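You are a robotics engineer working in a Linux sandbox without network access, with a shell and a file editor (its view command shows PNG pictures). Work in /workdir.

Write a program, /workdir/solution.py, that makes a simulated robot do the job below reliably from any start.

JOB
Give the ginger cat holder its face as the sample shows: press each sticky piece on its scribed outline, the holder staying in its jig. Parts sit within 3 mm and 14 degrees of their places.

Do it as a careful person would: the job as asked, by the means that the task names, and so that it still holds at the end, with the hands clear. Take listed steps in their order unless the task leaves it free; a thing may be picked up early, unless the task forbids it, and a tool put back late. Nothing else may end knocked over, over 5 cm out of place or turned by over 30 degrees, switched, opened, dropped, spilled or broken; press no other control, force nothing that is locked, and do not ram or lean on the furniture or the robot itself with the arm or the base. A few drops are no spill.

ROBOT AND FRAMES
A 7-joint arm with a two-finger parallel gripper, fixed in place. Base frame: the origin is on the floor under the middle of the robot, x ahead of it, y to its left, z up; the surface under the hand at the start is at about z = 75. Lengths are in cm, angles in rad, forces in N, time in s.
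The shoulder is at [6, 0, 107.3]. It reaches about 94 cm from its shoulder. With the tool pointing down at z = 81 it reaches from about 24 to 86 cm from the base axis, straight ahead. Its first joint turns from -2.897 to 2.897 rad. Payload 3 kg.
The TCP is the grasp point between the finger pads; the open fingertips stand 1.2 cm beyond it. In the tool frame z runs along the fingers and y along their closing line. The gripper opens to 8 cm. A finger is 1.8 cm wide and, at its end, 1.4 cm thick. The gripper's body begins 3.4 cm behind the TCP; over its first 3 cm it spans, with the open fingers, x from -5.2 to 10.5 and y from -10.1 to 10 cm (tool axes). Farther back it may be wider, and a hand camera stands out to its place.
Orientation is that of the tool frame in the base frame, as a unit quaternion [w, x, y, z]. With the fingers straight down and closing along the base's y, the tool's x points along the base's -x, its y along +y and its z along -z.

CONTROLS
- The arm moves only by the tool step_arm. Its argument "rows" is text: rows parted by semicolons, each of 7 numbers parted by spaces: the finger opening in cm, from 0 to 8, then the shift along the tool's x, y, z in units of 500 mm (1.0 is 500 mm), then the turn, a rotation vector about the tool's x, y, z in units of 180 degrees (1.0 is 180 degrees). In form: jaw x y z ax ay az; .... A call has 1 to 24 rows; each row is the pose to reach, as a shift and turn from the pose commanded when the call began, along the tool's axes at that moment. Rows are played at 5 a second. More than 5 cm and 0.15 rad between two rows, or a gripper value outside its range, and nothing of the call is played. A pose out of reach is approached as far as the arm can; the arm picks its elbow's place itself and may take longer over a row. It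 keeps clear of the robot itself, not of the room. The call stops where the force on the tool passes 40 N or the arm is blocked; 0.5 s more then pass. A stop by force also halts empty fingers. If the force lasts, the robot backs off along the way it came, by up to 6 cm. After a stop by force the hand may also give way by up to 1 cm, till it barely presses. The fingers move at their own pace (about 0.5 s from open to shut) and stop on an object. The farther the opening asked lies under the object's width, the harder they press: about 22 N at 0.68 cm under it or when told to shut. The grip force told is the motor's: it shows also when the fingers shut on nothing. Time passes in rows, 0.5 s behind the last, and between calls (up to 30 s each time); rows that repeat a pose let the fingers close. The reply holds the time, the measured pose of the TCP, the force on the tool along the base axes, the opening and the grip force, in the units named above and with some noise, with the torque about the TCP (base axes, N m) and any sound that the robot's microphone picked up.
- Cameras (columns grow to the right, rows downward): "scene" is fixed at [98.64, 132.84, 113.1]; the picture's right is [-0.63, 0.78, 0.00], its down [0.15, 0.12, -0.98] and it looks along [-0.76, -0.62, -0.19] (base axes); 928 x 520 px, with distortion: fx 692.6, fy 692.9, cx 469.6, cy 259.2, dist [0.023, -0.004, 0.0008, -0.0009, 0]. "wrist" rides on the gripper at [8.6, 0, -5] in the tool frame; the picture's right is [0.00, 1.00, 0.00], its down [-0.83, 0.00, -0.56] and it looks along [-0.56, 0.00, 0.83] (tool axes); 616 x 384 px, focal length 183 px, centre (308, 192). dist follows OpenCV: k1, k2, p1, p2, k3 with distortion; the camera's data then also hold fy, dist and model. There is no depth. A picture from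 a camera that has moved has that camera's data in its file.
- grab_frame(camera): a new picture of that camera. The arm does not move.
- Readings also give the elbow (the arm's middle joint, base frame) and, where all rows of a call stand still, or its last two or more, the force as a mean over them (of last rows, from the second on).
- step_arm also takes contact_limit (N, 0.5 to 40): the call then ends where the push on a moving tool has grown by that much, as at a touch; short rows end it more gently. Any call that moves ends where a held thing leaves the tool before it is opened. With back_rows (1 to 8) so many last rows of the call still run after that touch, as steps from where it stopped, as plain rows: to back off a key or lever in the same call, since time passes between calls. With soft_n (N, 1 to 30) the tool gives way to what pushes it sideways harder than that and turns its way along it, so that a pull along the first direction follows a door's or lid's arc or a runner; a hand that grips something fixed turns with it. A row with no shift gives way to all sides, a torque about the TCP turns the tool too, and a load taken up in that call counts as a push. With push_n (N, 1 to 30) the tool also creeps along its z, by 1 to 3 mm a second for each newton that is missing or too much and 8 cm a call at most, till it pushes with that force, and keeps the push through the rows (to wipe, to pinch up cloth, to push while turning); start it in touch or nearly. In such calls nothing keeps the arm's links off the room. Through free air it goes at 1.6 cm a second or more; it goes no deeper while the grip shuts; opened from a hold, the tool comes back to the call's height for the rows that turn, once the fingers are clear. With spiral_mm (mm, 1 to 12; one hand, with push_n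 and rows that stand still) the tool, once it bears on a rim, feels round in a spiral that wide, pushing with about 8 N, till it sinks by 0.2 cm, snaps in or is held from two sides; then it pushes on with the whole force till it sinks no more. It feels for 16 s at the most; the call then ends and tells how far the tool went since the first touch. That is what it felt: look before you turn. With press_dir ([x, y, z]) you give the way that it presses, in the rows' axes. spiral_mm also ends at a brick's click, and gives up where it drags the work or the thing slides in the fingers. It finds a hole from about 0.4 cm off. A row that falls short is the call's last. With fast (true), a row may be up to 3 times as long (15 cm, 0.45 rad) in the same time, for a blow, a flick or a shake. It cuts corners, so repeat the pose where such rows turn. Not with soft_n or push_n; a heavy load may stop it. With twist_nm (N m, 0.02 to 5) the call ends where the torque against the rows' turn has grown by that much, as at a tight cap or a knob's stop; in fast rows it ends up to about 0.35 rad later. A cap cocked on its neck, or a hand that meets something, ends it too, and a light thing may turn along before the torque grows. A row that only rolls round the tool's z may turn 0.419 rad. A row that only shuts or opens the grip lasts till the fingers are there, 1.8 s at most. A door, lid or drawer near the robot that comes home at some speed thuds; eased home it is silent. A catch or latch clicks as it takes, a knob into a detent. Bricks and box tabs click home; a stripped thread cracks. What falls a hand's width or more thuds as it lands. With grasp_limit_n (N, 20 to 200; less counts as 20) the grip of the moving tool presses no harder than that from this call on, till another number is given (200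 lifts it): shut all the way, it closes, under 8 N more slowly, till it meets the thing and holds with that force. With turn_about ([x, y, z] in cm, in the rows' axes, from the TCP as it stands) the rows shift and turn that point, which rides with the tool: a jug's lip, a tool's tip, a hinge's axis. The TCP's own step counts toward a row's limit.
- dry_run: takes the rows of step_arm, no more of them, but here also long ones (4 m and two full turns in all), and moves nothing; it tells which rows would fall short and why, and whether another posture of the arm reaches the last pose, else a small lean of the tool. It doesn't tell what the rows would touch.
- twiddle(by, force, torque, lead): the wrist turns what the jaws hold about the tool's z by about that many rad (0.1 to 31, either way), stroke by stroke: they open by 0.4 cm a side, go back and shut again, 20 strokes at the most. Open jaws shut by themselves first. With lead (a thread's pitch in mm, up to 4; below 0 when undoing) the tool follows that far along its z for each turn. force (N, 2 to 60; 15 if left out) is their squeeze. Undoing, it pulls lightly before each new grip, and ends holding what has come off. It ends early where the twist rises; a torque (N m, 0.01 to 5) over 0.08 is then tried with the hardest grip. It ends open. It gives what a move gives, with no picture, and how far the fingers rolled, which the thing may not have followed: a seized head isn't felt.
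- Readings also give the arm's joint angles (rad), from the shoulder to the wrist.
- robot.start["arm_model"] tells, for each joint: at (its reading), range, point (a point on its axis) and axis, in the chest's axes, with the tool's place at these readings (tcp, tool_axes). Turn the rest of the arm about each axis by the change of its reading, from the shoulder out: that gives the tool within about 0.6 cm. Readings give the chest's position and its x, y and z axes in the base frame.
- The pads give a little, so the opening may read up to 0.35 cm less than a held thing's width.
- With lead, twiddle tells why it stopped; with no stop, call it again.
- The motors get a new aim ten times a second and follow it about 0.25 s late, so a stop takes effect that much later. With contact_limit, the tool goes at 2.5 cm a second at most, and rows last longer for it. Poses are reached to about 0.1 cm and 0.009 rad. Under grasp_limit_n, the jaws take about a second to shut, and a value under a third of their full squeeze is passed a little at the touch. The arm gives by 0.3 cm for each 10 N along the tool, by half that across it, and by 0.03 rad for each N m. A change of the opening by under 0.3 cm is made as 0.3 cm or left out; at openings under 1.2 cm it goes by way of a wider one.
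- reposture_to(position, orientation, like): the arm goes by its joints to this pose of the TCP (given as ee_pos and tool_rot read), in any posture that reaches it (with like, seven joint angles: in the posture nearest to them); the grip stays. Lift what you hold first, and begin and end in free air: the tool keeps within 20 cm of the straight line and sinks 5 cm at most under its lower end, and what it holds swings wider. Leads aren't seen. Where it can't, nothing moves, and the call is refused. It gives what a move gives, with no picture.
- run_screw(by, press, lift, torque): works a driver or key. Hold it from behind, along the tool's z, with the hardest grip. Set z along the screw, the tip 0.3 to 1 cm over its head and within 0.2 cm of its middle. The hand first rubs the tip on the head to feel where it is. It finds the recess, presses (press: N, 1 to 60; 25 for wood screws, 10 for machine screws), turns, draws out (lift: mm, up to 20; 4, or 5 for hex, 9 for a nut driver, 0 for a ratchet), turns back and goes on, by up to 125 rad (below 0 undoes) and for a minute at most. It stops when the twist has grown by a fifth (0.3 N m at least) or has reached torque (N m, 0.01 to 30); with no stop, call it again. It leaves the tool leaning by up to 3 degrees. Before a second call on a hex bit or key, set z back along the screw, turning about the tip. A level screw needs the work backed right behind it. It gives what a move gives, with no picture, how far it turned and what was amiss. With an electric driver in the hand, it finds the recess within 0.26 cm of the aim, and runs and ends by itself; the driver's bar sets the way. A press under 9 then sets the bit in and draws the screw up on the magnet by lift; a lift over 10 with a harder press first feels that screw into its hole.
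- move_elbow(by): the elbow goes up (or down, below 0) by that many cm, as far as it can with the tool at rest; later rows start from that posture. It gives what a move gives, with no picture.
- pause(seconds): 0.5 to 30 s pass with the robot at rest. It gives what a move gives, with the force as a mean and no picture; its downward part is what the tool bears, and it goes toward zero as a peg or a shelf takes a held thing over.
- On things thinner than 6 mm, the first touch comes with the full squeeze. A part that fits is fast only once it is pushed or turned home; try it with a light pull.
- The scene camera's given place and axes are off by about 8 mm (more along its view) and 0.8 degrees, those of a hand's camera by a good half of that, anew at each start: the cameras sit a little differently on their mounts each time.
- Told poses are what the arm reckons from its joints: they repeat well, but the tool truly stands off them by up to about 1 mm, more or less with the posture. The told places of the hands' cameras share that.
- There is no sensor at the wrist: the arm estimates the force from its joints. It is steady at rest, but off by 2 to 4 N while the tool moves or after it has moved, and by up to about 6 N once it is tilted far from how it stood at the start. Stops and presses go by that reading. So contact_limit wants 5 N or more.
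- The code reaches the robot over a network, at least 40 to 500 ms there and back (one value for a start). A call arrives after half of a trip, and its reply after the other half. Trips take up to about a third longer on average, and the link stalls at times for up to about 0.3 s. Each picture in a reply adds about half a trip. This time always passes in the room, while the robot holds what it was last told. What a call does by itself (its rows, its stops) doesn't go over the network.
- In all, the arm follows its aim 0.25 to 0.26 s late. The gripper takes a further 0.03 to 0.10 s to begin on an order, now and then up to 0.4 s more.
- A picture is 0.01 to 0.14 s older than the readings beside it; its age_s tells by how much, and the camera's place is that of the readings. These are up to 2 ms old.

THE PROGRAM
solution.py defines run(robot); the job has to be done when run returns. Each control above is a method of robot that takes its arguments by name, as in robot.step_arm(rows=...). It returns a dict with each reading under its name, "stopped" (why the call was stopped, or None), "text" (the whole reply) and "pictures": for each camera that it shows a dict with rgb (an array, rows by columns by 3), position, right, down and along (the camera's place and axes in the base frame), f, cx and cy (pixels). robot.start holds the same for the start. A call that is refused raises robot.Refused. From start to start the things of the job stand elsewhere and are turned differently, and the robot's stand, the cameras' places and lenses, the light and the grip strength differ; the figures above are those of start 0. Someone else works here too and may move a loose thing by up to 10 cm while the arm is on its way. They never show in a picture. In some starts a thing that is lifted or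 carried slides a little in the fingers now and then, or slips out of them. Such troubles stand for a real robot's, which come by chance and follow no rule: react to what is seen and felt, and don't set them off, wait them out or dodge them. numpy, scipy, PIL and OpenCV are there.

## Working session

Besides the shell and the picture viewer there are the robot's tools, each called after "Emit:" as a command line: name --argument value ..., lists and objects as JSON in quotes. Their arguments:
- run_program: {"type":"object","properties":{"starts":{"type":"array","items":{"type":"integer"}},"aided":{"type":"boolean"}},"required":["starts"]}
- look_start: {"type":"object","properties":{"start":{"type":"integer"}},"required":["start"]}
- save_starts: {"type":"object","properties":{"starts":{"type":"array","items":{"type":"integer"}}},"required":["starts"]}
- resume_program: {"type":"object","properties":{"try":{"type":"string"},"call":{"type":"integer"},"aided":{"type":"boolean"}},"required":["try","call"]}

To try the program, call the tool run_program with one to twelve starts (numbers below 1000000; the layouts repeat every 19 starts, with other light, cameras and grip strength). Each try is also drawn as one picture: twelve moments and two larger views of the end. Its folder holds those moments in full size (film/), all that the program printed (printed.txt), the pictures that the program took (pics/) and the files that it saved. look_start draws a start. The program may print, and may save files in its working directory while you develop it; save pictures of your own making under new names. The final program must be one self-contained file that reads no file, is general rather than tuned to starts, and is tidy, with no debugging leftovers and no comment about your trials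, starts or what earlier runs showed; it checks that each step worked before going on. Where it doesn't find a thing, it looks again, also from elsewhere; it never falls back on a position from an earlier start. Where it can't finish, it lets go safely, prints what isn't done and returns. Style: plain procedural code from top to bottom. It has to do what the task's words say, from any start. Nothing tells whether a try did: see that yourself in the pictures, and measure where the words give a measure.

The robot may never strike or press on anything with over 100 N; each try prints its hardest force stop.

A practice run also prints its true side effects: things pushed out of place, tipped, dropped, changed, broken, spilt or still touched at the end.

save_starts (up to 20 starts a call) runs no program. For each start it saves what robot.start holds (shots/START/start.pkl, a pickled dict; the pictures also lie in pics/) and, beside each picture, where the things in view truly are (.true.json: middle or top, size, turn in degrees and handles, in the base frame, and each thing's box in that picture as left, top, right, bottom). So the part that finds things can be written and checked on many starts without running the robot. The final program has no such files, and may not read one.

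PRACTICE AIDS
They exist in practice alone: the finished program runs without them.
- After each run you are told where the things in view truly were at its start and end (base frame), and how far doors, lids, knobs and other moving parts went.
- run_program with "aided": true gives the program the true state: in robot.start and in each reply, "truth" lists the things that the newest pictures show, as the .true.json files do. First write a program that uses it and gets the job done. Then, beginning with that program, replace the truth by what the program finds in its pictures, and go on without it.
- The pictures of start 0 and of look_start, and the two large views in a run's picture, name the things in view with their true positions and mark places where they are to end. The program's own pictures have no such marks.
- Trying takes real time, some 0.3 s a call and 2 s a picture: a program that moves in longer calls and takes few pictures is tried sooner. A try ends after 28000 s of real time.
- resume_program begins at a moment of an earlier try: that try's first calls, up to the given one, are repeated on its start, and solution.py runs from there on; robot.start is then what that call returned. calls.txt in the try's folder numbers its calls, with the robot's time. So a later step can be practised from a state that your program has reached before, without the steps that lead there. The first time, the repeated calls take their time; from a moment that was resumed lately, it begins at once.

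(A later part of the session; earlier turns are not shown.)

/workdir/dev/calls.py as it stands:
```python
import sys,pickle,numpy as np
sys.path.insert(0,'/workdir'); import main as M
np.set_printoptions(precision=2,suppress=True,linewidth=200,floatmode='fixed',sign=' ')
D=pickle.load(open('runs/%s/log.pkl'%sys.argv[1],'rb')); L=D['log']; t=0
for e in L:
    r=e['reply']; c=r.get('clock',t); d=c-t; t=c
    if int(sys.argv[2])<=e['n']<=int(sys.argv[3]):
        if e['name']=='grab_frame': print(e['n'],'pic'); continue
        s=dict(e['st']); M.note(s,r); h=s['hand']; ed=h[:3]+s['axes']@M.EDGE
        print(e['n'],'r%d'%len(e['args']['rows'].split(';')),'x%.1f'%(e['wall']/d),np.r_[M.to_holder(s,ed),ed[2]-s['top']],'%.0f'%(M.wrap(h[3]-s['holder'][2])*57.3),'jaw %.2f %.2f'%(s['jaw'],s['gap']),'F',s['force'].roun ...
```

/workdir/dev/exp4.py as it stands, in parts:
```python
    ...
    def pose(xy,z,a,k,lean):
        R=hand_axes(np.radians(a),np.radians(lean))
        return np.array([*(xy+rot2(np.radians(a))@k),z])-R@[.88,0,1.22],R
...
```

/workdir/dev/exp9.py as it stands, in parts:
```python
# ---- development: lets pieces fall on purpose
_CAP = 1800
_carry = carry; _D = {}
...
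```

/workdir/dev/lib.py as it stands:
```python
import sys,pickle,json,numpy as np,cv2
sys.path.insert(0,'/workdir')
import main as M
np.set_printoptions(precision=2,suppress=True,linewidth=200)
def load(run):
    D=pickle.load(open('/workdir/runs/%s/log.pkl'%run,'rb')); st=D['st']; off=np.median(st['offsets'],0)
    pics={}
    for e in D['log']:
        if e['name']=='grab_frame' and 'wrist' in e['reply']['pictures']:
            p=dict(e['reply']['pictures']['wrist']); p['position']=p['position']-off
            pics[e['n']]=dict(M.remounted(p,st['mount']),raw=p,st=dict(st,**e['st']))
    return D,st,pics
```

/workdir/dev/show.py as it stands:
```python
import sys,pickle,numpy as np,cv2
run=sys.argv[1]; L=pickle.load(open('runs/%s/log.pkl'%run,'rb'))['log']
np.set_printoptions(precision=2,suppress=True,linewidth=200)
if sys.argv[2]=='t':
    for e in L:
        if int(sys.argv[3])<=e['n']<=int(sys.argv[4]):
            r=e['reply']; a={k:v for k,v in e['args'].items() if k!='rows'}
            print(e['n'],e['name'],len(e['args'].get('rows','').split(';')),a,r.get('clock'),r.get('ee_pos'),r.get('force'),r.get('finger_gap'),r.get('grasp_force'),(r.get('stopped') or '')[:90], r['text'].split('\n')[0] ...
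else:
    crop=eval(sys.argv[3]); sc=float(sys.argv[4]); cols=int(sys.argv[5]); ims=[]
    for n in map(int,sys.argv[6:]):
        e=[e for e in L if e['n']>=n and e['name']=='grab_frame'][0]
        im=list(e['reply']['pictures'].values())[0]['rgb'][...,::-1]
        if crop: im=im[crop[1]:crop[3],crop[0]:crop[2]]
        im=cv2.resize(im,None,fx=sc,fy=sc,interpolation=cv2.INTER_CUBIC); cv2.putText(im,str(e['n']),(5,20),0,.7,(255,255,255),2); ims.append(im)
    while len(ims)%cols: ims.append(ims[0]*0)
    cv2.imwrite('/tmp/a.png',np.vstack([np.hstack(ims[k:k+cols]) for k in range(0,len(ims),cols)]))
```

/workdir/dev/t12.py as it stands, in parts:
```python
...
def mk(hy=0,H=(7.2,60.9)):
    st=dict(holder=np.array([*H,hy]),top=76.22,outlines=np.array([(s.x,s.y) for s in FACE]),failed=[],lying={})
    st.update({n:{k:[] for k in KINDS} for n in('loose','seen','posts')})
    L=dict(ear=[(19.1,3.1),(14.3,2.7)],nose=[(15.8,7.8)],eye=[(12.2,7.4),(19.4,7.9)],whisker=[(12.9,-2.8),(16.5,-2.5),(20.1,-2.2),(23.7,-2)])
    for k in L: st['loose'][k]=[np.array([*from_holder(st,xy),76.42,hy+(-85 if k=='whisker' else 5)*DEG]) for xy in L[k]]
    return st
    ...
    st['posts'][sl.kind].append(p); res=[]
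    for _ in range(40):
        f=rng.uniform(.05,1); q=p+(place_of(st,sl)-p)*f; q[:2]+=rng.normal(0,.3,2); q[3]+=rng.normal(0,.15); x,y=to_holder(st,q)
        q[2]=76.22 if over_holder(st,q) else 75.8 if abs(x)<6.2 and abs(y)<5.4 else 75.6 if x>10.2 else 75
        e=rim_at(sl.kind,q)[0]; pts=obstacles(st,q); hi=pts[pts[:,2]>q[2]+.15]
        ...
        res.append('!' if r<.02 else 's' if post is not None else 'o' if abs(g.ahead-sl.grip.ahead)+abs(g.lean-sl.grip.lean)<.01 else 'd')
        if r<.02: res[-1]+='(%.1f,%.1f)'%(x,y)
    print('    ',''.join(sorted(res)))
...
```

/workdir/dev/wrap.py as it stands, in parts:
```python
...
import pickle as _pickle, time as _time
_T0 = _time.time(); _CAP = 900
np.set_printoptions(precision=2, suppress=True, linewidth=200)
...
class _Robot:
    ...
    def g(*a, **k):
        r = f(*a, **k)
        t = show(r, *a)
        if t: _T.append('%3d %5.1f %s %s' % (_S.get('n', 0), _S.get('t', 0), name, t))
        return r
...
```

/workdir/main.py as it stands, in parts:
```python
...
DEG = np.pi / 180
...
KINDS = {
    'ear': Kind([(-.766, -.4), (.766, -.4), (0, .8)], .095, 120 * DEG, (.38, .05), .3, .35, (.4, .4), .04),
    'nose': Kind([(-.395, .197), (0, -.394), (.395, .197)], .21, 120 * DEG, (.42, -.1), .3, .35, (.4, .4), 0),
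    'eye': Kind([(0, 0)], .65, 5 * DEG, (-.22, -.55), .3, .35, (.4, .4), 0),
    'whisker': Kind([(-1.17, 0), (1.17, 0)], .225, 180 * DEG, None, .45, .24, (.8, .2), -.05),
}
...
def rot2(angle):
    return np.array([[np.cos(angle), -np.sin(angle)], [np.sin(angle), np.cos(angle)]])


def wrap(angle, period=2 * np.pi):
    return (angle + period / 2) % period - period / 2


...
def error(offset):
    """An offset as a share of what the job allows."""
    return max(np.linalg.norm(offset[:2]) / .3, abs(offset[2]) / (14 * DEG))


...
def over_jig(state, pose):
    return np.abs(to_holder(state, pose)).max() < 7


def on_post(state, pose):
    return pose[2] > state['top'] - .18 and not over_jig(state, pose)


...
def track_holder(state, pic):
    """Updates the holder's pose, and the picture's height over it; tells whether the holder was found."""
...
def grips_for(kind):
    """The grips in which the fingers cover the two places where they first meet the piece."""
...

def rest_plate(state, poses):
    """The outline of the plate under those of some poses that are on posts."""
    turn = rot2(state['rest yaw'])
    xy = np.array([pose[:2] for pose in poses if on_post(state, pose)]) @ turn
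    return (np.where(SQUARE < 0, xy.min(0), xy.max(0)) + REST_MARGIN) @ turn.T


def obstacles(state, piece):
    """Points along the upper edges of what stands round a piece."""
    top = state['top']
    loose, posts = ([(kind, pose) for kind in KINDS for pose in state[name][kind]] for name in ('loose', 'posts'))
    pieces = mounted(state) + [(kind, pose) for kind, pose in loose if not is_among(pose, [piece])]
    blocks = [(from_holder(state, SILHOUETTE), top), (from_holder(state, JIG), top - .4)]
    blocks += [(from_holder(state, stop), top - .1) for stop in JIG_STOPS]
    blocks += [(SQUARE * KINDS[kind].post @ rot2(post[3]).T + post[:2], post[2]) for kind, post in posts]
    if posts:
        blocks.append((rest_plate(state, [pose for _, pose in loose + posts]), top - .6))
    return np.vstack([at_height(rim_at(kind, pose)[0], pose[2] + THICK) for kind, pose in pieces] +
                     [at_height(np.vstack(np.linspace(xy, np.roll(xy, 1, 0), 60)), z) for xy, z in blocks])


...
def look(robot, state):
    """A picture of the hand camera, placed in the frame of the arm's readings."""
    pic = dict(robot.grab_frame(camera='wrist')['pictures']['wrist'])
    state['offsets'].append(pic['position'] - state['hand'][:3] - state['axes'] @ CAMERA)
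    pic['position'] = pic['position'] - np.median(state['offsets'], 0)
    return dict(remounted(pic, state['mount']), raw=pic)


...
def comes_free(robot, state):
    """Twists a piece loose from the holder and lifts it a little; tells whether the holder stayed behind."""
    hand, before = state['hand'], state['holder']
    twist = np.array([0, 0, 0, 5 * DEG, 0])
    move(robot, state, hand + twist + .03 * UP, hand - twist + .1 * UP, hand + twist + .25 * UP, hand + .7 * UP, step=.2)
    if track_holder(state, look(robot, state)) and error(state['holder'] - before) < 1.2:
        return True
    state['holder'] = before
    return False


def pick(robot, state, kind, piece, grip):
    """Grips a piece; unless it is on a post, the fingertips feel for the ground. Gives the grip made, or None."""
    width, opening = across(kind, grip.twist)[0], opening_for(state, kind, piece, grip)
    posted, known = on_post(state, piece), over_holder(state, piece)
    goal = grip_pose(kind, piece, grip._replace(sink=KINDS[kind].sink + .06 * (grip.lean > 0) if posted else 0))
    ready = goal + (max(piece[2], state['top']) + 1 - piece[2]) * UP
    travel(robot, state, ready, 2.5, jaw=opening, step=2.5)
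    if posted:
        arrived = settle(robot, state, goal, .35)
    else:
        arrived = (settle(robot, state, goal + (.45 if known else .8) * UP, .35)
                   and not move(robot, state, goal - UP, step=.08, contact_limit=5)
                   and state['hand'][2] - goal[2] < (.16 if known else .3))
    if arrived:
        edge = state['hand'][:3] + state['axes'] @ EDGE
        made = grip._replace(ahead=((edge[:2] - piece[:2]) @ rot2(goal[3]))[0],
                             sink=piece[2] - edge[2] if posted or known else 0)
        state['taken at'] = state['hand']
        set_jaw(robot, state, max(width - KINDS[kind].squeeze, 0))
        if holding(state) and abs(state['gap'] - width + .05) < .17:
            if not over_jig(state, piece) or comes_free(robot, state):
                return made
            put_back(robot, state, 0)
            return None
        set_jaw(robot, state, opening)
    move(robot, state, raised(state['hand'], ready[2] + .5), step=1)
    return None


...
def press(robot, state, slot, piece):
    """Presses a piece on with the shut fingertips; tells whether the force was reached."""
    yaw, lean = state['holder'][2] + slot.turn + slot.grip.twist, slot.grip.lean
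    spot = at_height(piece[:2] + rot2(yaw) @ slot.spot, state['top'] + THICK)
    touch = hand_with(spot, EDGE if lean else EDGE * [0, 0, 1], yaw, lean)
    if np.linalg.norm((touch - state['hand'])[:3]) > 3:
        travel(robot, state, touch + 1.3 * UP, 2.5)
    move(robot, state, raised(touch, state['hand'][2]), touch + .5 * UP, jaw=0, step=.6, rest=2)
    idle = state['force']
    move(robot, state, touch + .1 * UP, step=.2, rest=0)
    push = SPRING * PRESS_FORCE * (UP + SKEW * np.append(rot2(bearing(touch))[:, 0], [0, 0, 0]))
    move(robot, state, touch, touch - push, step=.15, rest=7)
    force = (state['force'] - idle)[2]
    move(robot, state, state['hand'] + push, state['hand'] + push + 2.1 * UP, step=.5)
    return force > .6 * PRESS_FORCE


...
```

```bash
cd /workdir && python3 - <<'E'
s=open('main.py').read()
def rep(a,b,c=1):
    global s
    assert s.count(a)==c,(a,s.count(a)); s=s.replace(a,b)
rep('''def rest_plate(state, poses):
    """The outline of the plate under those of some poses that are on posts."""
    turn = rot2(state['rest yaw'])
    xy = np.array([pose[:2] for pose in poses if on_post(state, pose)]) @ turn
''','''def rest_plate(state, posts):
    """The outline of the plate that the posts stand on."""
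    turn = rot2(state['rest yaw'])
    xy = np.array(posts)[:, :2] @ turn
''')
rep('''    if posts:
        blocks.append((rest_plate(state, [pose for _, pose in loose + posts]), top - .6))
''','''    if standing := [pose for _, pose in loose + posts if on_post(state, pose)]:
        blocks.append((rest_plate(state, standing), top - .6))
''')
open('main.py','w').write(s)
s=open('dev/t12.py').read()
rep("failed=[],lying={})","failed=[],lying={}); st['rest yaw']=hy+5*DEG")
rep("75.6 if x>10.2 else 75","75.6 if cv2.pointPolygonTest(np.float32(rest_plate(st,[a for n in ('loose','posts') for k in KINDS for a in st[n][k]])),(float(q[0]),float(q[1])),False)>0 else 75")
rep("if r<.02: res[-1]+='(%.1f,%.1f)'%(x,y)","if r<.05: res[-1]+='(%.1f,%.1f:%.2f)'%(x,y,r)")
rep("range(40)","range(30)")
open('dev/t12.py','w').write(s)
E
cd dev && time python3 t12.py; python3 -c "
from lib import *
for k in M.KINDS: print(k,len(M.grips_for(k)),sorted(set(round(g.twist/M.DEG)%180 for g in M.grips_for(k))))"
```

```text
left ear [ 0.   20.    0.35  0.  ] 0 False room lay 1.00 regrip 1.00 0.03s
     oooooooooosssssssssssxxxxxxxxx
left eye [-15.     0.     0.88   0.  ] 0 False room lay 0.68 regrip 0.68 0.04s
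     ddoooooooooooooooooooooosxxxxx
lower left whisker [0.   0.   0.88 0.  ] 0 False room lay 0.79 regrip 0.69 0.03s
     !(10.3,-2.9:-0.11)ddd(12.3,-3.0:0.04)ooooooooooooooooosxxxxxxxx
upper left whisker [ 0.   20.   -0.85  0.  ] 0 False room lay 0.13 regrip 0.05 0.02s
     !(-2.3,-1.2:-0.26)!(-2.4,-1.5:-0.12)d(-1.9,-0.9:0.02)oooooooossssssssssssxxxxxxx
nose [0.   0.   0.88 0.  ] 0 False room lay 0.27 regrip 0.27 0.04s
     !(6.2,2.3:-0.13)!(6.2,2.6:-0.02)ddddddooooooooooooooossssssx
right ear [0.   0.   0.88 0.  ] 0 False room lay 1.00 regrip 1.00 0.04s
     dddddoooooooooooooooxxxxxxxxxx
right eye [15.    0.    0.88  0.  ] 0 False room lay 0.68 regrip 0.68 0.05s
     ddddoooooossssssssssssssxxxxxx
lower right whisker [0.   0.   0.88 0.  ] 0 False room lay 0.79 regrip 0.70 0.03s
     dddddddddoooooosxxxxxxxxxxxxxx
upper right whisker [ 0.    0.   -0.85  0.  ] 0 False room lay 0.18 regrip 0.10 0.03s
     !(17.7,-2.1:0.01)dddddoooooooossssxxxxxxxxxxxx
ear 102 [0, 15, 30, 45, 60, 75, 90, 105, 120, 135, 150, 165]
nose 131 [0, 15, 30, 45, 60, 75, 90, 105, 120, 135, 150, 165]
eye 144 [0, 15, 30, 45, 60, 75, 90, 105, 120, 135, 150, 165]
whisker 58 [0, 60, 75, 90, 105, 120]
real	0m15.394s
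user	0m14.979s
sys	0m0.560s
```

```bash
cd /workdir && tail -8 runs/018_start17/trace.txt | cut -c1-200; python3 dev/calls.py 018_start17 197 222; python3 - <<'E'
import pickle
L=pickle.load(open('runs/018_start17/log.pkl','rb'))['log']
last=None
for e in L[195:]:
    if e['name']=='grab_frame':
        print(e['n'],[(t['name'][:4],t['centre'],t['yaw'],t['tilt']) for t in e['reply']['truth'] if t['name'] in('ginger cat holder','nose patch')])
E
python3 dev/show.py 018_start17 p None 1 2 198 204 210 216
```

```text
192 DROP nose row 5 hand [ 0.05 -1.37]
192 329.2 lay LOST
196 334.9 search_pieces (3 0) ear:[14.5  3.8 76.4] nose:[ 4.1  1.3 76.3] eye:[10.   7.  75.1] whisker:[23.  -2.4 76.6] [ 16.  -10.7  77. ] [ 4.5  6.8 74.8] [ 3.5  3.6 76.1] [ 8.6 -1.8 75.2]
198 337.5 measure_piece nose [ 4.13  1.32 76.21 -2.68]
198 337.5 next_piece 0:0.31 1:0.40 2:0.44 3:0.20
198 337.5 plan_transfer (array([360.03,  20.  ,   0.35,   0.  ]), 0, False)
204 350.8 track_holder FAILED
204 350.8 comes_free STUCK
197 r3 x29.1 [-0.04  5.24  6.81] -90 jaw 8.00 8.02 F [ 0  1  1] 
198 pic
199 r14 x30.1 [ 4.49  1.14  0.94] -2 jaw 1.46 1.41 F [ 1  0  2] 
200 r3 x37.0 [ 4.50  1.29  0.45] -3 jaw 1.46 1.41 F [ 1  0  1] 
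201 r21 x31.8 [ 4.50  1.19  0.04] -3 jaw 1.46 1.41 F [ 1  0  1] STOP
202 r3 x32.4 [ 4.50  1.19  0.05] -3 jaw 0.71 0.95 F [ 1  0  1] 
203 r9 x36.2 [ 4.50  1.21  0.69] -3 jaw 0.71 0.95 F [ 1 -1  0] 
204 pic
205 r2 x31.3 [ 4.47  1.19  0.58] -3 jaw 0.71 0.95 F [ 1 -1  1] 
196 [('nose', [21.3, 57.1, 76.4], -1.0, 0), ('ging', [17.2, 55.9, 76.0], 1.0, 0)]
198 [('nose', [21.3, 57.1, 76.4], -1.0, 0), ('ging', [17.2, 55.9, 76.0], 1.0, 0)]
204 [('nose', [21.3, 57.1, 77.0], -3.0, 0), ('ging', [17.2, 56.0, 76.0], -1.0, 0)]Traceback (most recent call last):
  File "/workdir/dev/show.py", line 12, in <module>
    e=[e for e in L if e['n']>=n and e['name']=='grab_frame'][0]
      ~~~~~~~~~~~~~~~~~~~~~~~~~~~~~~~~~~~~~~~~~~~~~~~~~~~~~~~^^^
IndexError: list index out of range
```

View /tmp/a.png

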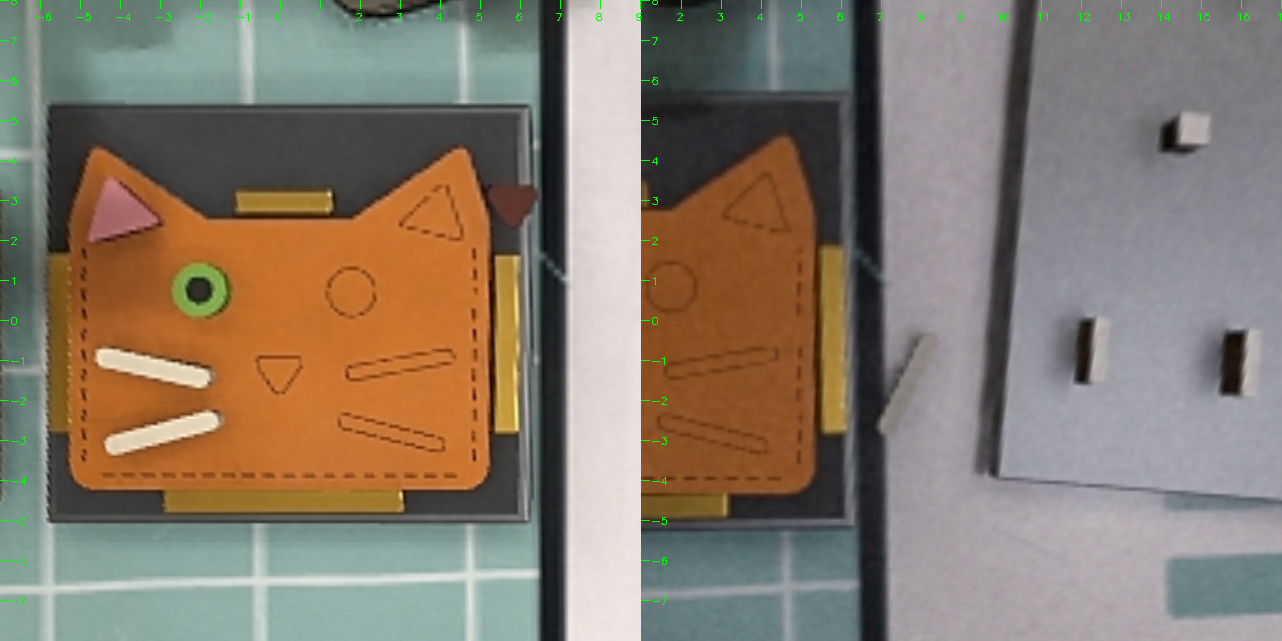

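```bash
cd /workdir && python3 dev/show.py 018_start17 p None 1 2 198 204; python3 - <<'E'
import pickle,glob,numpy as np,sys
sys.path.insert(0,'.'); import main as M
np.set_printoptions(precision=1,suppress=True)
for r in sorted(glob.glob('runs/018_*')):
    D=pickle.load(open(r+'/log.pkl','rb')); L=D['log']
    out=[]
    for n,rep in [(0,D['start'])]+[(e['n'],e['reply']) for e in L[:16] if e['name']=='grab_frame']:
        h=[t for t in rep['truth'] if t['name']=='steel jig plate']
        for t in rep['truth']:
            if t['name']=='sample': out.append((n,t['centre'][:2],t['yaw'], (np.array(t['centre'][:2])-h[0]['centre'][:2])@M.rot2(h[0]['yaw']*M.DEG) if h else None))
    print(r,out[0],out[-1])
E
```

```text
runs/018_start1 (3, [-11.2, 65.2], 0.0, array([-13.4,  -0.8])) (15, [-11.2, 65.2], 0.0, array([-13.4,  -0.8]))
runs/018_start12 (3, [3.8, 55.1], 0.0, array([-13.4,  -0.9])) (15, [3.8, 55.1], 0.0, array([-13.4,  -0.9]))
runs/018_start13 (3, [55.1, 16.2], -90.0, array([-13.4,  -0.9])) (15, [55.1, 16.2], -90.0, array([-13.4,  -0.9]))
runs/018_start14 (0, [-1.2, 65.1], 0.0, None) (15, [-1.2, 65.1], 0.0, array([-13.4,  -0.9]))
runs/018_start15 (3, [-11.2, 55.1], 0.0, array([-13.4,  -0.9])) (15, [-11.2, 55.1], 0.0, array([-13.4,  -0.9]))
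runs/018_start16 (0, [-11.2, 65.2], 0.0, array([-13.4,  -0.8])) (15, [-11.2, 65.2], 0.0, array([-13.4,  -0.8]))
runs/018_start17 (3, [4.0, 53.3], 0.0, array([-13.2,  -2.7])) (15, [4.0, 53.3], 0.0, array([-13.2,  -2.7]))
runs/018_start18 (0, [-6.2, 60.2], 0.0, array([-13.4,  -0.8])) (15, [-6.2, 60.2], 0.0, array([-13.4,  -0.8]))
runs/018_start2 (3, [-11.2, 65.2], 0.0, array([-13.4,  -0.8])) (15, [-11.2, 65.2], 0.0, array([-13.4,  -0.8]))
runs/018_start7 (3, [34.6, 57.5], -45.0, array([-13.4,  -0.8])) (15, [34.6, 57.5], -45.0, array([-13.4,  -0.8]))
```

View /tmp/a.png

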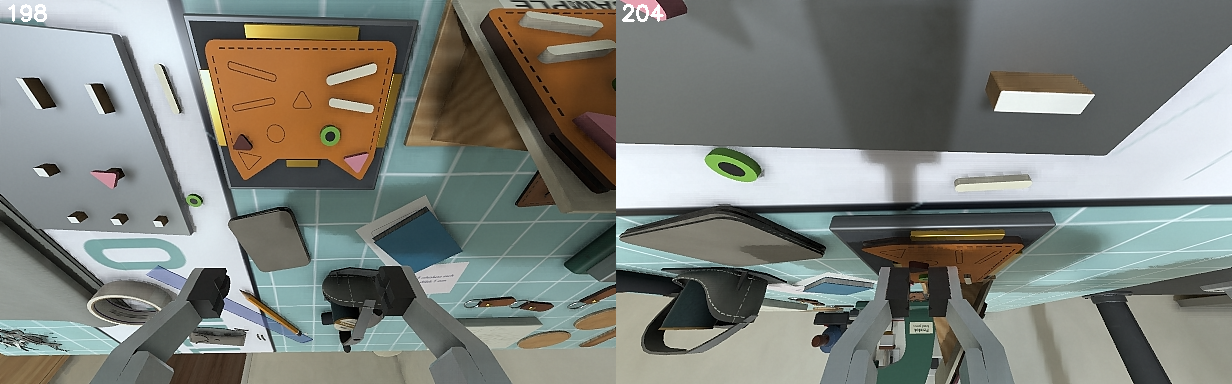

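```bash
cd /workdir && python3 - <<'E'
s=open('main.py').read()
def rep(a,b,c=1):
    global s
    assert s.count(a)==c,(a,s.count(a)); s=s.replace(a,b)
rep('''    """Twists a piece loose from the holder and lifts it a little; tells whether the holder stayed behind."""
    hand, before = state['hand'], state['holder']
''','''    """Twists a piece loose from the holder and lifts it a little; False if the holder is seen to come along."""
    in_view = track_holder(state, look(robot, state))
    hand, before = state['hand'], state['holder']
''')
rep('''    if track_holder(state, look(robot, state)) and error(state['holder'] - before) < 1.2:
''','''    if not in_view or track_holder(state, look(robot, state)) and error(state['holder'] - before) < 1.2:
''')
rep("if not over_jig(state, piece) or comes_free(robot, state):","if not known or comes_free(robot, state):")
rep("""    if np.linalg.norm((touch - state['hand'])[:3]) > 3:
""","""    if np.linalg.norm((touch - state['hand'])[:3]) > 3 or abs(wrap(yaw - state['hand'][3])) > .5:
""")
open('main.py','w').write(s)
E
sed -i 's/_CAP = 900/_CAP = 2400/' dev/wrap.py; sed -i 's/_CAP = 1800/_CAP = 2100/' dev/exp9.py; cat main.py dev/wrap.py dev/exp9.py > solution.py; python3 -m pyflakes main.py
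```

```text
python3.13: No module named pyflakes
```

Emit:
save_starts --starts '[17]'

```text
shots/17: start.pkl, pics/000_scene.true.json, pics/000_wrist.true.json
```

```bash
cd /workdir && grep -h -o '"name": "sample"[^}]*' shots/17/pics/*.true.json | cut -c1-200; python3 -c "
import json
for f in ('scene','wrist'):
    j=json.load(open('shots/17/pics/000_%s.true.json'%f)); j=j if isinstance(j,list) else j['things']
    print([(t['name'],t['centre'],t['yaw']) for t in j if t['name'] in('sample','steel jig plate')])"
```

```text
[]
[]
```

Emit:
run_program --starts '[12,15,16,17,18,7,1,2,9,10]' --aided true

```text
start 12: the program ran to its end; ended at 721 s after 508 calls; force stops 0; side effects: none; picture: runs/020_start12/film.png
truly, at the start (base frame, cm): nose patch middle [33.4, 65.1, 76.6], turned -1.0 degrees; eye patch middle [29.8, 65.3, 76.6], turned -1.0 degrees; eye patch middle [37.0, 65.2, 76.6], turned -1.0 degrees; ear patch middle [31.5, 60.6, 76.6], turned -1.0 degrees; ear patch middle [36.3, 60.5, 76.6], turned -1.0 degrees; cream whisker middle [29.6, 55.1, 76.6], turned 89.0 degrees; cream whisker middle [33.2, 55.0, 76.6], turned 89.0 degrees; cream whisker middle [36.8, 55.0, 76.6], turned 89.0 degrees; cream whisker middle [40.4, 54.9, 76.6], turned 89.0 degrees
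truly, at the end (base frame, cm): nose patch middle [17.2, 54.6, 76.4], turned 1.0 degrees; eye patch middle [15.4, 56.6, 76.4], turned 0.0 degrees; eye patch middle [19.0, 56.6, 76.4], turned 0.0 degrees; ear patch middle [13.3, 58.7, 76.4], turned 15.0 degrees; ear patch middle [26.9, 57.9, 75.1], turned -29.0 degrees; cream whisker middle [14.4, 53.0, 76.4], turned -165.0 degrees; cream whisker middle [14.3, 54.8, 76.4], turned 172.0 degrees; cream whisker middle [20.1, 53.1, 76.4], turned 167.0 degrees; cream whisker middle [20.3, 54.9, 76.4], turned -169.0 degrees; sample middle [3.8, 55.1, 79.9], turned 0.0 degrees; ginger cat holder middle [17.2, 55.9, 76.0], turned 1.0 degrees; steel jig plate middle [17.2, 56.0, 75.5], turned 0.0 degrees; pattern sheet middle [5.4, 68.8, 75.0], its own corners [[5.1, 75.2, 75.2], [-0.7, 70.6, 75.0], [5.8, 62.3, 75.0], [11.6, 66.9, 75.0]], 100% lying open; memo pad middle [4.4, 68.8, 75.4], turned -134.0 degrees; leather patch middle [20.4, 68.7, 75.6], turned -165.0 degrees; leather patch middle [20.5, 68.7, 75.4], turned -164.0 degrees
STOP 30 stopped in row 5: the held thing left the tool; the commande
Not done: right ear
wall 788 {'search_pieces': 35, 'measure_piece': 37, 'pick': 26, 'lay': 5, 'press': 8, 'track_holder': 0}
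errors 0.26 0.07 0.21 0.13 0.15 0.07 0.05 0.27

start 15: the program ran to its end; ended at 294 s after 207 calls; force stops 0; side effects: none; picture: runs/020_start15/film.png
truly, at the start (base frame, cm): nose patch middle [18.3, 65.9, 76.6], turned -5.0 degrees; eye patch middle [14.8, 66.3, 76.6], turned -5.0 degrees; eye patch middle [21.9, 65.7, 76.6], turned -5.0 degrees; ear patch middle [16.2, 61.6, 76.6], turned -5.0 degrees; ear patch middle [21.0, 61.2, 76.6], turned -5.0 degrees; cream whisker middle [13.9, 56.1, 76.6], turned 85.0 degrees; cream whisker middle [17.5, 55.8, 76.6], turned 85.0 degrees; cream whisker middle [21.1, 55.5, 76.6], turned 85.0 degrees; cream whisker middle [24.7, 55.2, 76.6], turned 85.0 degrees; patch rest middle [19.7, 60.3, 75.7], turned -5.0 degrees; ginger cat holder middle [2.2, 55.9, 76.0], turned 0.0 degrees; steel jig plate middle [2.2, 56.0, 75.5], turned 0.0 degrees
truly, at the end (base frame, cm): nose patch middle [10.9, 57.2, 75.1], turned 134.0 degrees; eye patch middle [0.4, 56.5, 76.4], turned 2.0 degrees; eye patch middle [21.9, 65.7, 76.6], turned -5.0 degrees; ear patch middle [16.1, 61.6, 76.6], turned -5.0 degrees; ear patch middle [-2.0, 58.5, 76.4], turned 16.0 degrees; cream whisker middle [14.6, 55.6, 75.7], turned 98.0 degrees; cream whisker middle [-0.7, 54.7, 76.4], turned 170.0 degrees; cream whisker middle [24.6, 55.2, 76.6], turned 85.0 degrees; leather patch middle [5.5, 68.7, 75.4], turned -164.0 degrees; leather patch middle [5.4, 68.7, 75.6], turned -165.0 degrees; leather patch middle [5.5, 68.7, 75.2], turned -163.0 degrees; leather patch middle [5.1, 68.8, 75.3], turned -166.0 degrees; leather patch middle [5.2, 68.7, 75.1], turned -165.0 degrees; patch rest middle [19.6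, 60.3, 75.7], turned -5.0 degrees; double-sided tape roll middle [25.4, 80.2, 76.2], turned -180.0 degrees; ruler middle [11.1, 86.0, 75.1], turned 129.0 degrees
DEV real time cap
wall 2164 {'search_pieces': 19, 'measure_piece': 7, 'pick': 7, 'lay': 3, 'press': 4, 'track_holder': 0}
errors 0.38 0.18 0.39 0.37

start 16: the program ran to its end; ended at 531 s after 275 calls; force stops 0; side effects: none; picture: runs/020_start16/film.png
truly, at the start (base frame, cm): nose patch middle [18.7, 75.3, 76.6], turned -2.0 degrees; eye patch middle [15.1, 75.5, 76.6], turned -2.0 degrees; eye patch middle [22.3, 75.2, 76.6], turned -2.0 degrees; ear patch middle [16.7, 70.8, 76.6], turned -2.0 degrees; ear patch middle [21.5, 70.6, 76.6], turned -2.0 degrees; cream whisker middle [14.7, 65.3, 76.6], turned 88.0 degrees; cream whisker middle [18.3, 65.1, 76.6], turned 88.0 degrees; cream whisker middle [21.9, 65.0, 76.6], turned 88.0 degrees; cream whisker middle [25.5, 64.9, 76.6], turned 88.0 degrees; ginger cat holder middle [2.2, 65.9, 76.0], turned 0.0 degrees; steel jig plate middle [2.2, 66.0, 75.5], turned 0.0 degrees; sample middle [-11.2, 65.2, 79.9], turned 0.0 degrees; patch rest middle [20.3, 69.7, 75.7], turned -2.0 degrees
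truly, at the end (base frame, cm): nose patch middle [2.1, 64.5, 76.4], turned -3.0 degrees; eye patch middle [4.1, 66.5, 76.4], turned 1.0 degrees; eye patch middle [0.5, 66.6, 76.4], turned -11.0 degrees; ear patch middle [-1.6, 68.8, 76.4], turned 12.0 degrees; ear patch middle [6.2, 68.6, 76.4], turned -17.0 degrees; cream whisker middle [-0.6, 63.0, 76.4], turned -167.0 degrees; cream whisker middle [-0.7, 64.9, 76.4], turned 169.0 degrees; cream whisker middle [4.9, 62.9, 76.4], turned 165.0 degrees; cream whisker middle [5.1, 64.7, 76.4], turned -172.0 degrees; ginger cat holder middle [2.2, 65.9, 76.0], turned -1.0 degrees; steel jig plate middle [2.2, 66.0, 75.5], turned 0.0 degrees; leather patch middle [5.4, 78.7, 75.6], turned -165.0 degrees; leather patch middle [5.6, 78.7, 75.4], turned -164.0 degrees; leather patch middle [5.2, 78.8, 75.3], turned -166.0 degrees; leather patch middle [5.6, 78.7, 75.2], turned -163.0 degrees; sample middle [-11.2, 65.2, 79.9], turned 0.0 degrees
All nine pieces are pressed on their outlines.
wall 904 {'search_pieces': 7, 'measure_piece': 16, 'pick': 15, 'lay': 6, 'press': 9, 'track_holder': 0}
errors 0.34 0.33 0.34 0.31 0.27 0.33 0.22 0.37 0.15

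start 17: the program ran to its end; ended at 682 s after 417 calls; force stops 0; side effects: none; picture: runs/020_start17/film.png
truly, at the start (base frame, cm): nose patch middle [33.7, 64.3, 76.6], turned -4.0 degrees; eye patch middle [30.1, 64.7, 76.6], turned -4.0 degrees; eye patch middle [37.3, 64.2, 76.6], turned -4.0 degrees; ear patch middle [31.6, 59.9, 76.6], turned -4.0 degrees; ear patch middle [36.4, 59.6, 76.6], turned -4.0 degrees; cream whisker middle [29.4, 54.5, 76.6], turned 86.0 degrees; cream whisker middle [33.0, 54.2, 76.6], turned 86.0 degrees; cream whisker middle [36.6, 54.0, 76.6], turned 86.0 degrees; cream whisker middle [40.2, 53.8, 76.6], turned 86.0 degrees
truly, at the end (base frame, cm): nose patch middle [17.1, 54.6, 76.4], turned -1.0 degrees; eye patch middle [15.3, 56.7, 76.4], turned 1.0 degrees; eye patch middle [18.8, 56.6, 76.4], turned 1.0 degrees; ear patch middle [18.0, 59.7, 76.1], turned 15.0 degrees; ear patch middle [13.2, 58.7, 76.4], turned 14.0 degrees; cream whisker middle [14.3, 53.2, 76.4], turned -166.0 degrees; cream whisker middle [14.1, 54.8, 76.4], turned 170.0 degrees; cream whisker middle [19.9, 53.1, 76.4], turned 166.0 degrees; cream whisker middle [20.1, 54.8, 76.4], turned 11.0 degrees; sample middle [4.0, 53.4, 79.9], turned 1.0 degrees; ginger cat holder middle [17.1, 55.9, 76.0], turned 0.0 degrees; steel jig plate middle [17.2, 56.0, 75.5], turned 0.0 degrees; pattern sheet middle [5.5, 68.8, 75.0], its own corners [[5.1, 75.2, 75.2], [-0.7, 70.6, 75.0], [5.8, 62.3, 75.0], [11.6, 66.9, 75.0]], 100% lying open; memo pad middle [4.4, 68.8, 75.4], turned -134.0 degrees; leather patch middle [20.4, 68.7, 75.6], turned -165.0 degrees; leather patch middle [20.6, 68.7, 75.4], turned -164.0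 degrees
Not done: right ear
wall 875 {'search_pieces': 30, 'measure_piece': 33, 'pick': 17, 'lay': 4, 'press': 8, 'track_holder': 0}
errors 0.14 0.22 0.17 0.05 0.16 0.28 0.12 0.10

start 18: the program ran to its end; ended at 826 s after 586 calls; force stops 0; side effects: face whisker is still touched; face whisker is still touched; picture: runs/020_start18/film.png
truly, at the start (base frame, cm): nose patch middle [22.6, 70.6, 76.6], turned 6.0 degrees; eye patch middle [19.0, 70.2, 76.6], turned 6.0 degrees; eye patch middle [26.2, 71.0, 76.6], turned 6.0 degrees; ear patch middle [21.3, 65.8, 76.6], turned 6.0 degrees; ear patch middle [26.1, 66.4, 76.6], turned 6.0 degrees; cream whisker middle [20.1, 60.1, 76.6], turned 96.0 degrees; cream whisker middle [23.7, 60.5, 76.6], turned 96.0 degrees; cream whisker middle [27.3, 60.9, 76.6], turned 96.0 degrees; cream whisker middle [30.9, 61.3, 76.6], turned 96.0 degrees; ginger cat holder middle [7.2, 60.9, 76.0], turned 0.0 degrees; steel jig plate middle [7.2, 61.0, 75.5], turned 0.0 degrees; sample middle [-6.2, 60.2, 79.9], turned 0.0 degrees; patch rest middle [25.0, 65.2, 75.7], turned 6.0 degrees; leather patch middle [10.4, 73.7, 75.6], turned -165.0 degrees; leather patch middle [10.6, 73.7, 75.4], turned -164.0 degrees; leather patch middle [10.6, 73.7, 75.2], turned -163.0 degrees
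truly, at the end (base frame, cm): nose patch middle [7.2, 59.5, 76.4], turned 0.0 degrees; eye patch middle [9.0, 61.6, 76.4], turned 0.0 degrees; eye patch middle [5.4, 61.6, 76.4], turned 1.0 degrees; ear patch middle [3.2, 63.6, 76.4], turned 15.0 degrees; ear patch middle [11.2, 63.7, 76.4], turned -14.0 degrees; cream whisker middle [1.2, 65.6, 91.9], turned -1.0 degrees; cream whisker middle [4.5, 58.1, 76.4], turned -165.0 degrees; cream whisker middle [4.3, 59.7, 76.4], turned 168.0 degrees; cream whisker middle [2.6, 56.9, 91.6], turned 43.0 degrees; sample middle [-6.2, 60.2, 79.9], turned 0.0 degrees; ginger cat holder middle [7.2, 60.9, 76.0], turned 0.0 degrees; steel jig plate middle [7.2, 61.0, 75.5], turned 0.0 degrees; pattern sheet middle [-4.5, 73.8, 75.0], its own corners [[-4.9, 80.2, 75.2], [-10.7, 75.6, 75.0], [-4.2, 67.3, 75.0], [1.6, 71.9, 75.0]], 100% lying open; memo pad middle [-5.6, 73.8, 75.4], turned -134.0 degrees; leather patch middle [10.4, 73.7, 75.6], turned -165.0 degrees; leather patch middle [10.6, 73.7, 75.4], turned -164.0 degrees
Not done: lower right whisker, upper right whisker
wall 1015 {'search_pieces': 59, 'measure_piece': 68, 'pick': 13, 'lay': 4, 'press': 8, 'track_holder': 0}
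errors 0.22 0.33 0.37 0.40 0.24 0.55 0.47

start 7: the program ran to its end; ended at 416 s after 257 calls; force stops 0; side effects: none; picture: runs/020_start7/film.png
truly, at the start (base frame, cm): nose patch middle [63.3, 44.0, 76.6], turned -53.0 degrees; eye patch middle [61.2, 46.9, 76.6], turned -53.0 degrees; eye patch middle [65.5, 41.1, 76.6], turned -53.0 degrees; ear patch middle [58.6, 42.7, 76.6], turned -53.0 degrees; ear patch middle [61.5, 38.8, 76.6], turned -53.0 degrees; cream whisker middle [53.1, 40.8, 76.6], turned 37.0 degrees; cream whisker middle [55.2, 37.9, 76.6], turned 37.0 degrees; cream whisker middle [57.4, 35.0, 76.6], turned 37.0 degrees; cream whisker middle [59.5, 32.1, 76.6], turned 37.0 degrees
truly, at the end (base frame, cm): nose patch middle [43.6, 47.6, 76.4], turned -44.0 degrees; eye patch middle [43.8, 50.3, 76.4], turned -43.0 degrees; eye patch middle [46.3, 47.9, 76.4], turned -43.0 degrees; ear patch middle [43.9, 53.3, 76.4], turned -30.0 degrees; ear patch middle [49.3, 47.7, 76.4], turned -60.0 degrees; cream whisker middle [40.6, 48.6, 76.4], turned 149.0 degrees; cream whisker middle [41.6, 49.9, 76.4], turned 124.0 degrees; cream whisker middle [44.5, 44.6, 76.4], turned 121.0 degrees; cream whisker middle [45.8, 45.8, 76.4], turned 146.0 degrees; ginger cat holder middle [44.5, 48.6, 76.0], turned -45.0 degrees; steel jig plate middle [44.7, 48.7, 75.5], turned -45.0 degrees; leather patch middle [55.9, 55.4, 75.6], turned 150.0 degrees; leather patch middle [56.0, 55.3, 75.4], turned 151.0 degrees; leather patch middle [55.8, 55.6, 75.3], turned 149.0 degrees; leather patch middle [56.0, 55.3, 75.2], turned 152.0 degrees; leather patch middle [55.8, 55.5, 75.1], turned 150.0 degrees
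All nine pieces are pressed on their outlines.
wall 783 {'search_pieces': 5, 'measure_piece': 14, 'pick': 14, 'lay': 4, 'press': 9, 'track_holder': 0}
errors 0.77 0.25 0.23 0.10 0.17 0.45 0.28 0.26 0.35

start 1: the program ran to its end; ended at 645 s after 354 calls; force stops 0; side effects: none; picture: runs/020_start1/film.png
truly, at the start (base frame, cm): nose patch middle [18.4, 74.1, 76.6], turned 3.0 degrees; eye patch middle [14.8, 74.0, 76.6], turned 3.0 degrees; eye patch middle [21.9, 74.4, 76.6], turned 3.0 degrees; ear patch middle [16.8, 69.5, 76.6], turned 3.0 degrees; ear patch middle [21.6, 69.8, 76.6], turned 3.0 degrees; cream whisker middle [15.4, 63.8, 76.6], turned 93.0 degrees; cream whisker middle [19.0, 64.0, 76.6], turned 93.0 degrees; cream whisker middle [22.6, 64.2, 76.6], turned 93.0 degrees; cream whisker middle [26.1, 64.4, 76.6], turned 93.0 degrees; patch rest middle [20.5, 68.7, 75.7], turned 3.0 degrees; ginger cat holder middle [2.2, 65.9, 76.0], turned 0.0 degrees; steel jig plate middle [2.2, 66.0, 75.5], turned 0.0 degrees
truly, at the end (base frame, cm): nose patch middle [2.2, 64.6, 76.4], turned -3.0 degrees; eye patch middle [0.5, 66.8, 76.4], turned -5.0 degrees; eye patch middle [4.0, 66.6, 76.4], turned -4.0 degrees; ear patch middle [-1.6, 68.8, 76.4], turned 13.0 degrees; ear patch middle [10.5, 67.4, 75.1], turned -158.0 degrees; cream whisker middle [-0.7, 63.3, 76.4], turned -168.0 degrees; cream whisker middle [-0.7, 65.0, 76.4], turned 170.0 degrees; cream whisker middle [5.0, 63.1, 76.4], turned 164.0 degrees; cream whisker middle [5.2, 64.8, 76.4], turned 6.0 degrees; sample middle [-11.2, 65.2, 79.9], turned 0.0 degrees; ginger cat holder middle [2.2, 66.0, 76.0], turned -2.0 degrees; steel jig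 plate middle [2.2, 66.0, 75.5], turned 0.0 degrees; pattern sheet middle [-9.5, 78.8, 75.0], its own corners [[-9.9, 85.2, 75.2], [-15.7, 80.6, 75.0], [-9.2, 72.3, 75.0], [-3.4, 76.9, 75.0]], 100% lying open; memo pad middle [-10.6, 78.8, 75.4], turned -134.0 degrees; leather patch middle [5.4, 78.7, 75.6], turned -165.0 degrees; leather patch middle [5.6, 78.7, 75.4], turned -164.0 degrees
Not done: right ear
wall 719 {'search_pieces': 32, 'measure_piece': 12, 'pick': 12, 'lay': 3, 'press': 8, 'track_holder': 0}
errors 0.09 0.18 0.12 0.22 0.07 0.17 0.23 0.15

start 2: the program ran to its end; ended at 970 s after 571 calls; force stops 0; side effects: none; picture: runs/020_start2/film.png
truly, at the start (base frame, cm): nose patch middle [18.6, 74.6, 76.6], turned -5.0 degrees; eye patch middle [15.0, 75.0, 76.6], turned -5.0 degrees; eye patch middle [22.2, 74.3, 76.6], turned -5.0 degrees; ear patch middle [16.4, 70.2, 76.6], turned -5.0 degrees; ear patch middle [21.2, 69.8, 76.6], turned -5.0 degrees; cream whisker middle [14.1, 64.8, 76.6], turned 85.0 degrees; cream whisker middle [17.7, 64.5, 76.6], turned 85.0 degrees; cream whisker middle [21.3, 64.2, 76.6], turned 85.0 degrees; cream whisker middle [24.9, 63.8, 76.6], turned 85.0 degrees
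truly, at the end (base frame, cm): nose patch middle [2.3, 64.7, 76.4], turned 1.0 degrees; eye patch middle [0.4, 66.6, 76.4], turned 2.0 degrees; eye patch middle [4.1, 66.8, 76.4], turned 2.0 degrees; ear patch middle [10.8, 70.1, 75.1], turned 107.0 degrees; ear patch middle [-1.8, 68.8, 76.4], turned 16.0 degrees; cream whisker middle [-0.5, 63.1, 76.4], turned 15.0 degrees; cream whisker middle [-0.6, 64.9, 76.4], turned 173.0 degrees; cream whisker middle [5.2, 63.3, 76.4], turned 167.0 degrees; cream whisker middle [7.1, 64.7, 76.4], turned 20.0 degrees; sample middle [-11.2, 65.2, 79.9], turned 0.0 degrees; ginger cat holder middle [2.2, 66.0, 76.0], turned 2.0 degrees; steel jig plate middle [2.2, 66.0, 75.5], turned 0.0 degrees; pattern sheet middle [-9.5, 78.8, 75.0], its own corners [[-9.9, 85.2, 75.2], [-15.7, 80.6, 75.0], [-9.2, 72.3, 75.0], [-3.4, 76.9, 75.0]], 100% lying open; memo pad middle [-10.6, 78.8, 75.4], turned -134.0 degrees; leather patch middle [5.4, 78.7, 75.6], turned -165.0 degrees; leather patch middle [5.6, 78.7, 75.4], turned -164.0 degrees
Not done: right ear, upper right whisker
wall 1079 {'search_pieces': 56, 'measure_piece': 46, 'pick': 21, 'lay': 5, 'press': 7, 'track_holder': 0}
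errors 0.50 0.11 0.16 0.54 0.20 0.42 0.29

start 9: the program ran to its end; ended at 1206 s after 658 calls; force stops 0; side effects: none; picture: runs/020_start9/film.png
truly, at the start (base frame, cm): nose patch middle [58.2, 41.5, 76.6], turned -45.0 degrees; eye patch middle [55.7, 44.1, 76.6], turned -45.0 degrees; eye patch middle [60.8, 39.0, 76.6], turned -45.0 degrees; ear patch middle [53.7, 39.5, 76.6], turned -45.0 degrees; ear patch middle [57.1, 36.1, 76.6], turned -45.0 degrees; cream whisker middle [48.5, 36.8, 76.6], turned 45.0 degrees; cream whisker middle [51.0, 34.3, 76.6], turned 45.0 degrees; cream whisker middle [53.6, 31.8, 76.6], turned 45.0 degrees; cream whisker middle [56.1, 29.2, 76.6], turned 45.0 degrees; patch rest middle [55.6, 36.3, 75.7], turned -45.0 degrees; ginger cat holder middle [41.1, 45.1, 76.0], turned -45.0 degrees; steel jig plate middle [41.2, 45.1, 75.5], turned -45.0 degrees; leather patch middle [52.3, 51.8, 75.6], turned 150.0 degrees; leather patch middle [52.5, 51.7, 75.4], turned 151.0 degrees; leather patch middle [52.5, 51.7, 75.2], turned 152.0 degrees; leather patch middle [52.3, 52.1, 75.3], turned 149.0 degrees
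truly, at the end (base frame, cm): nose patch middle [40.1, 44.0, 76.4], turned -45.0 degrees; eye patch middle [40.3, 46.7, 76.4], turned -45.0 degrees; eye patch middle [42.8, 44.2, 76.4], turned -45.0 degrees; ear patch middle [42.8, 49.1, 75.9], turned -29.0 degrees; ear patch middle [40.3, 49.8, 76.4], turned -32.0 degrees; cream whisker middle [46.6, 40.1, 75.1], turned -87.0 degrees; cream whisker middle [37.1, 45.1, 76.4], turned 151.0 degrees; cream whisker middle [38.3, 45.9, 76.4], turned 129.0 degrees; cream whisker middle [41.1, 41.1, 76.4], turned 120.0 degrees; sample middle [31.1, 54.0, 79.9], turned -45.0 degrees; ginger cat holder middle [41.1, 45.0, 76.0], turned -45.0 degrees; steel jig plate middle [41.1, 45.2, 75.5], turned -45.0 degrees; pattern sheet middle [41.9, 62.4, 75.0], its own corners [[46.1, 67.2, 75.2], [38.8, 68.1, 75.0], [37.6, 57.7, 75.0], [44.9, 56.8, 75.0]], 100% lying open; memo pad middle [41.1, 63.2, 75.4], turned -179.0 degrees; leather patch middle [52.3, 51.8, 75.6], turned 150.0 degrees; leather patch middle [52.5, 51.7, 75.4], turned 151.0 degrees
STOP 78 stopped in row 7: the held thing left the tool; the commande
STOP 164 stopped in row 3: the held thing left the tool; the commande
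Not done: upper left whisker, right ear, upper right whisker
wall 1406 {'search_pieces': 57, 'measure_piece': 36, 'pick': 37, 'lay': 7, 'press': 6, 'track_holder': 0}
errors 0.15 0.35 0.29 1.67 0.33 0.15 0.18

start 10: the program ran to its end; ended at 796 s after 548 calls; force stops 0; side effects: none; picture: runs/020_start10/film.png
truly, at the start (base frame, cm): nose patch middle [23.3, 63.2, 76.6], turned 3.0 degrees; eye patch middle [19.7, 63.1, 76.6], turned 3.0 degrees; eye patch middle [26.9, 63.5, 76.6], turned 3.0 degrees; ear patch middle [21.7, 58.6, 76.6], turned 3.0 degrees; ear patch middle [26.5, 58.8, 76.6], turned 3.0 degrees; cream whisker middle [20.2, 52.9, 76.6], turned 93.0 degrees; cream whisker middle [23.8, 53.1, 76.6], turned 93.0 degrees; cream whisker middle [27.4, 53.3, 76.6], turned 93.0 degrees; cream whisker middle [31.0, 53.5, 76.6], turned 93.0 degrees; sample middle [-6.2, 55.2, 79.9], turned 0.0 degrees; rivet press ram middle [-30.0, 69.0, 89.5], slid to -0.0 (shut 0.0, open 2.6); brown whisker middle [-15.4, 59.4, 75.6], turned 164.0 degrees; rivet press lever middle [-33.4, 72.8, 103.9], turned to -0.0 degrees (shut 0.0, open 55.0); brown whisker middle [-15.6, 61.3, 75.6], turned 28.0 degrees; brown whisker middle [-20.4, 58.8, 75.6], turned 28.0 degrees; brown cat holder middle [-18.0, 59.4, 75.3], turned -174.0 degrees
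truly, at the end (base frame, cm): nose patch middle [17.7, 57.8, 75.5], turned 94.0 degrees; eye patch middle [5.5, 56.5, 76.4], turned -2.0 degrees; eye patch middle [9.1, 56.5, 76.4], turned -2.0 degrees; ear patch middle [3.4, 58.6, 76.4], turned 14.0 degrees; ear patch middle [11.3, 58.6, 76.4], turned -14.0 degrees; cream whisker middle [4.5, 53.0, 76.4], turned -166.0 degrees; cream whisker middle [4.3, 54.6, 76.4], turned 170.0 degrees; cream whisker middle [17.3, 53.0, 75.1], turned 85.0 degrees; cream whisker middle [10.1, 53.0, 76.4], turned 166.0 degrees; sample middle [-6.2, 55.2, 79.9], turned 0.0 degrees; ginger cat holder middle [7.3, 55.8, 76.0], turned 0.0 degrees; steel jig plate middle [7.2, 56.0, 75.5], turned 0.0 degrees; pattern sheet middle [-4.5, 68.8, 75.0], its own corners [[-4.9, 75.2, 75.2], [-10.7, 70.6, 75.0], [-4.2, 62.3, 75.0], [1.6, 66.9, 75.0]], 100% lying open; memo pad middle [-5.6, 68.8, 75.4], turned -134.0 degrees; leather patch middle [10.4, 68.7, 75.6], turned -165.0 degrees; leather patch middle [10.6, 68.7, 75.4], turned -164.0 degrees
truly, parts that move: rivet press ram slides from 0 (shut) to 26 (open) mm: -0 at the start, -0 to -0 on the way, -0 at the end; rivet press lever turns from 0 (shut) to 55 (open) degrees: -0 at the start, -0 to -0 on the way, -0 at the end
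Not done: nose, upper right whisker
wall 1376 {'search_pieces': 60, 'measure_piece': 52, 'pick': 12, 'lay': 3, 'press': 7, 'track_holder': 0}
errors 0.14 0.09 0.20 0.38 0.26 0.17 0.06
```

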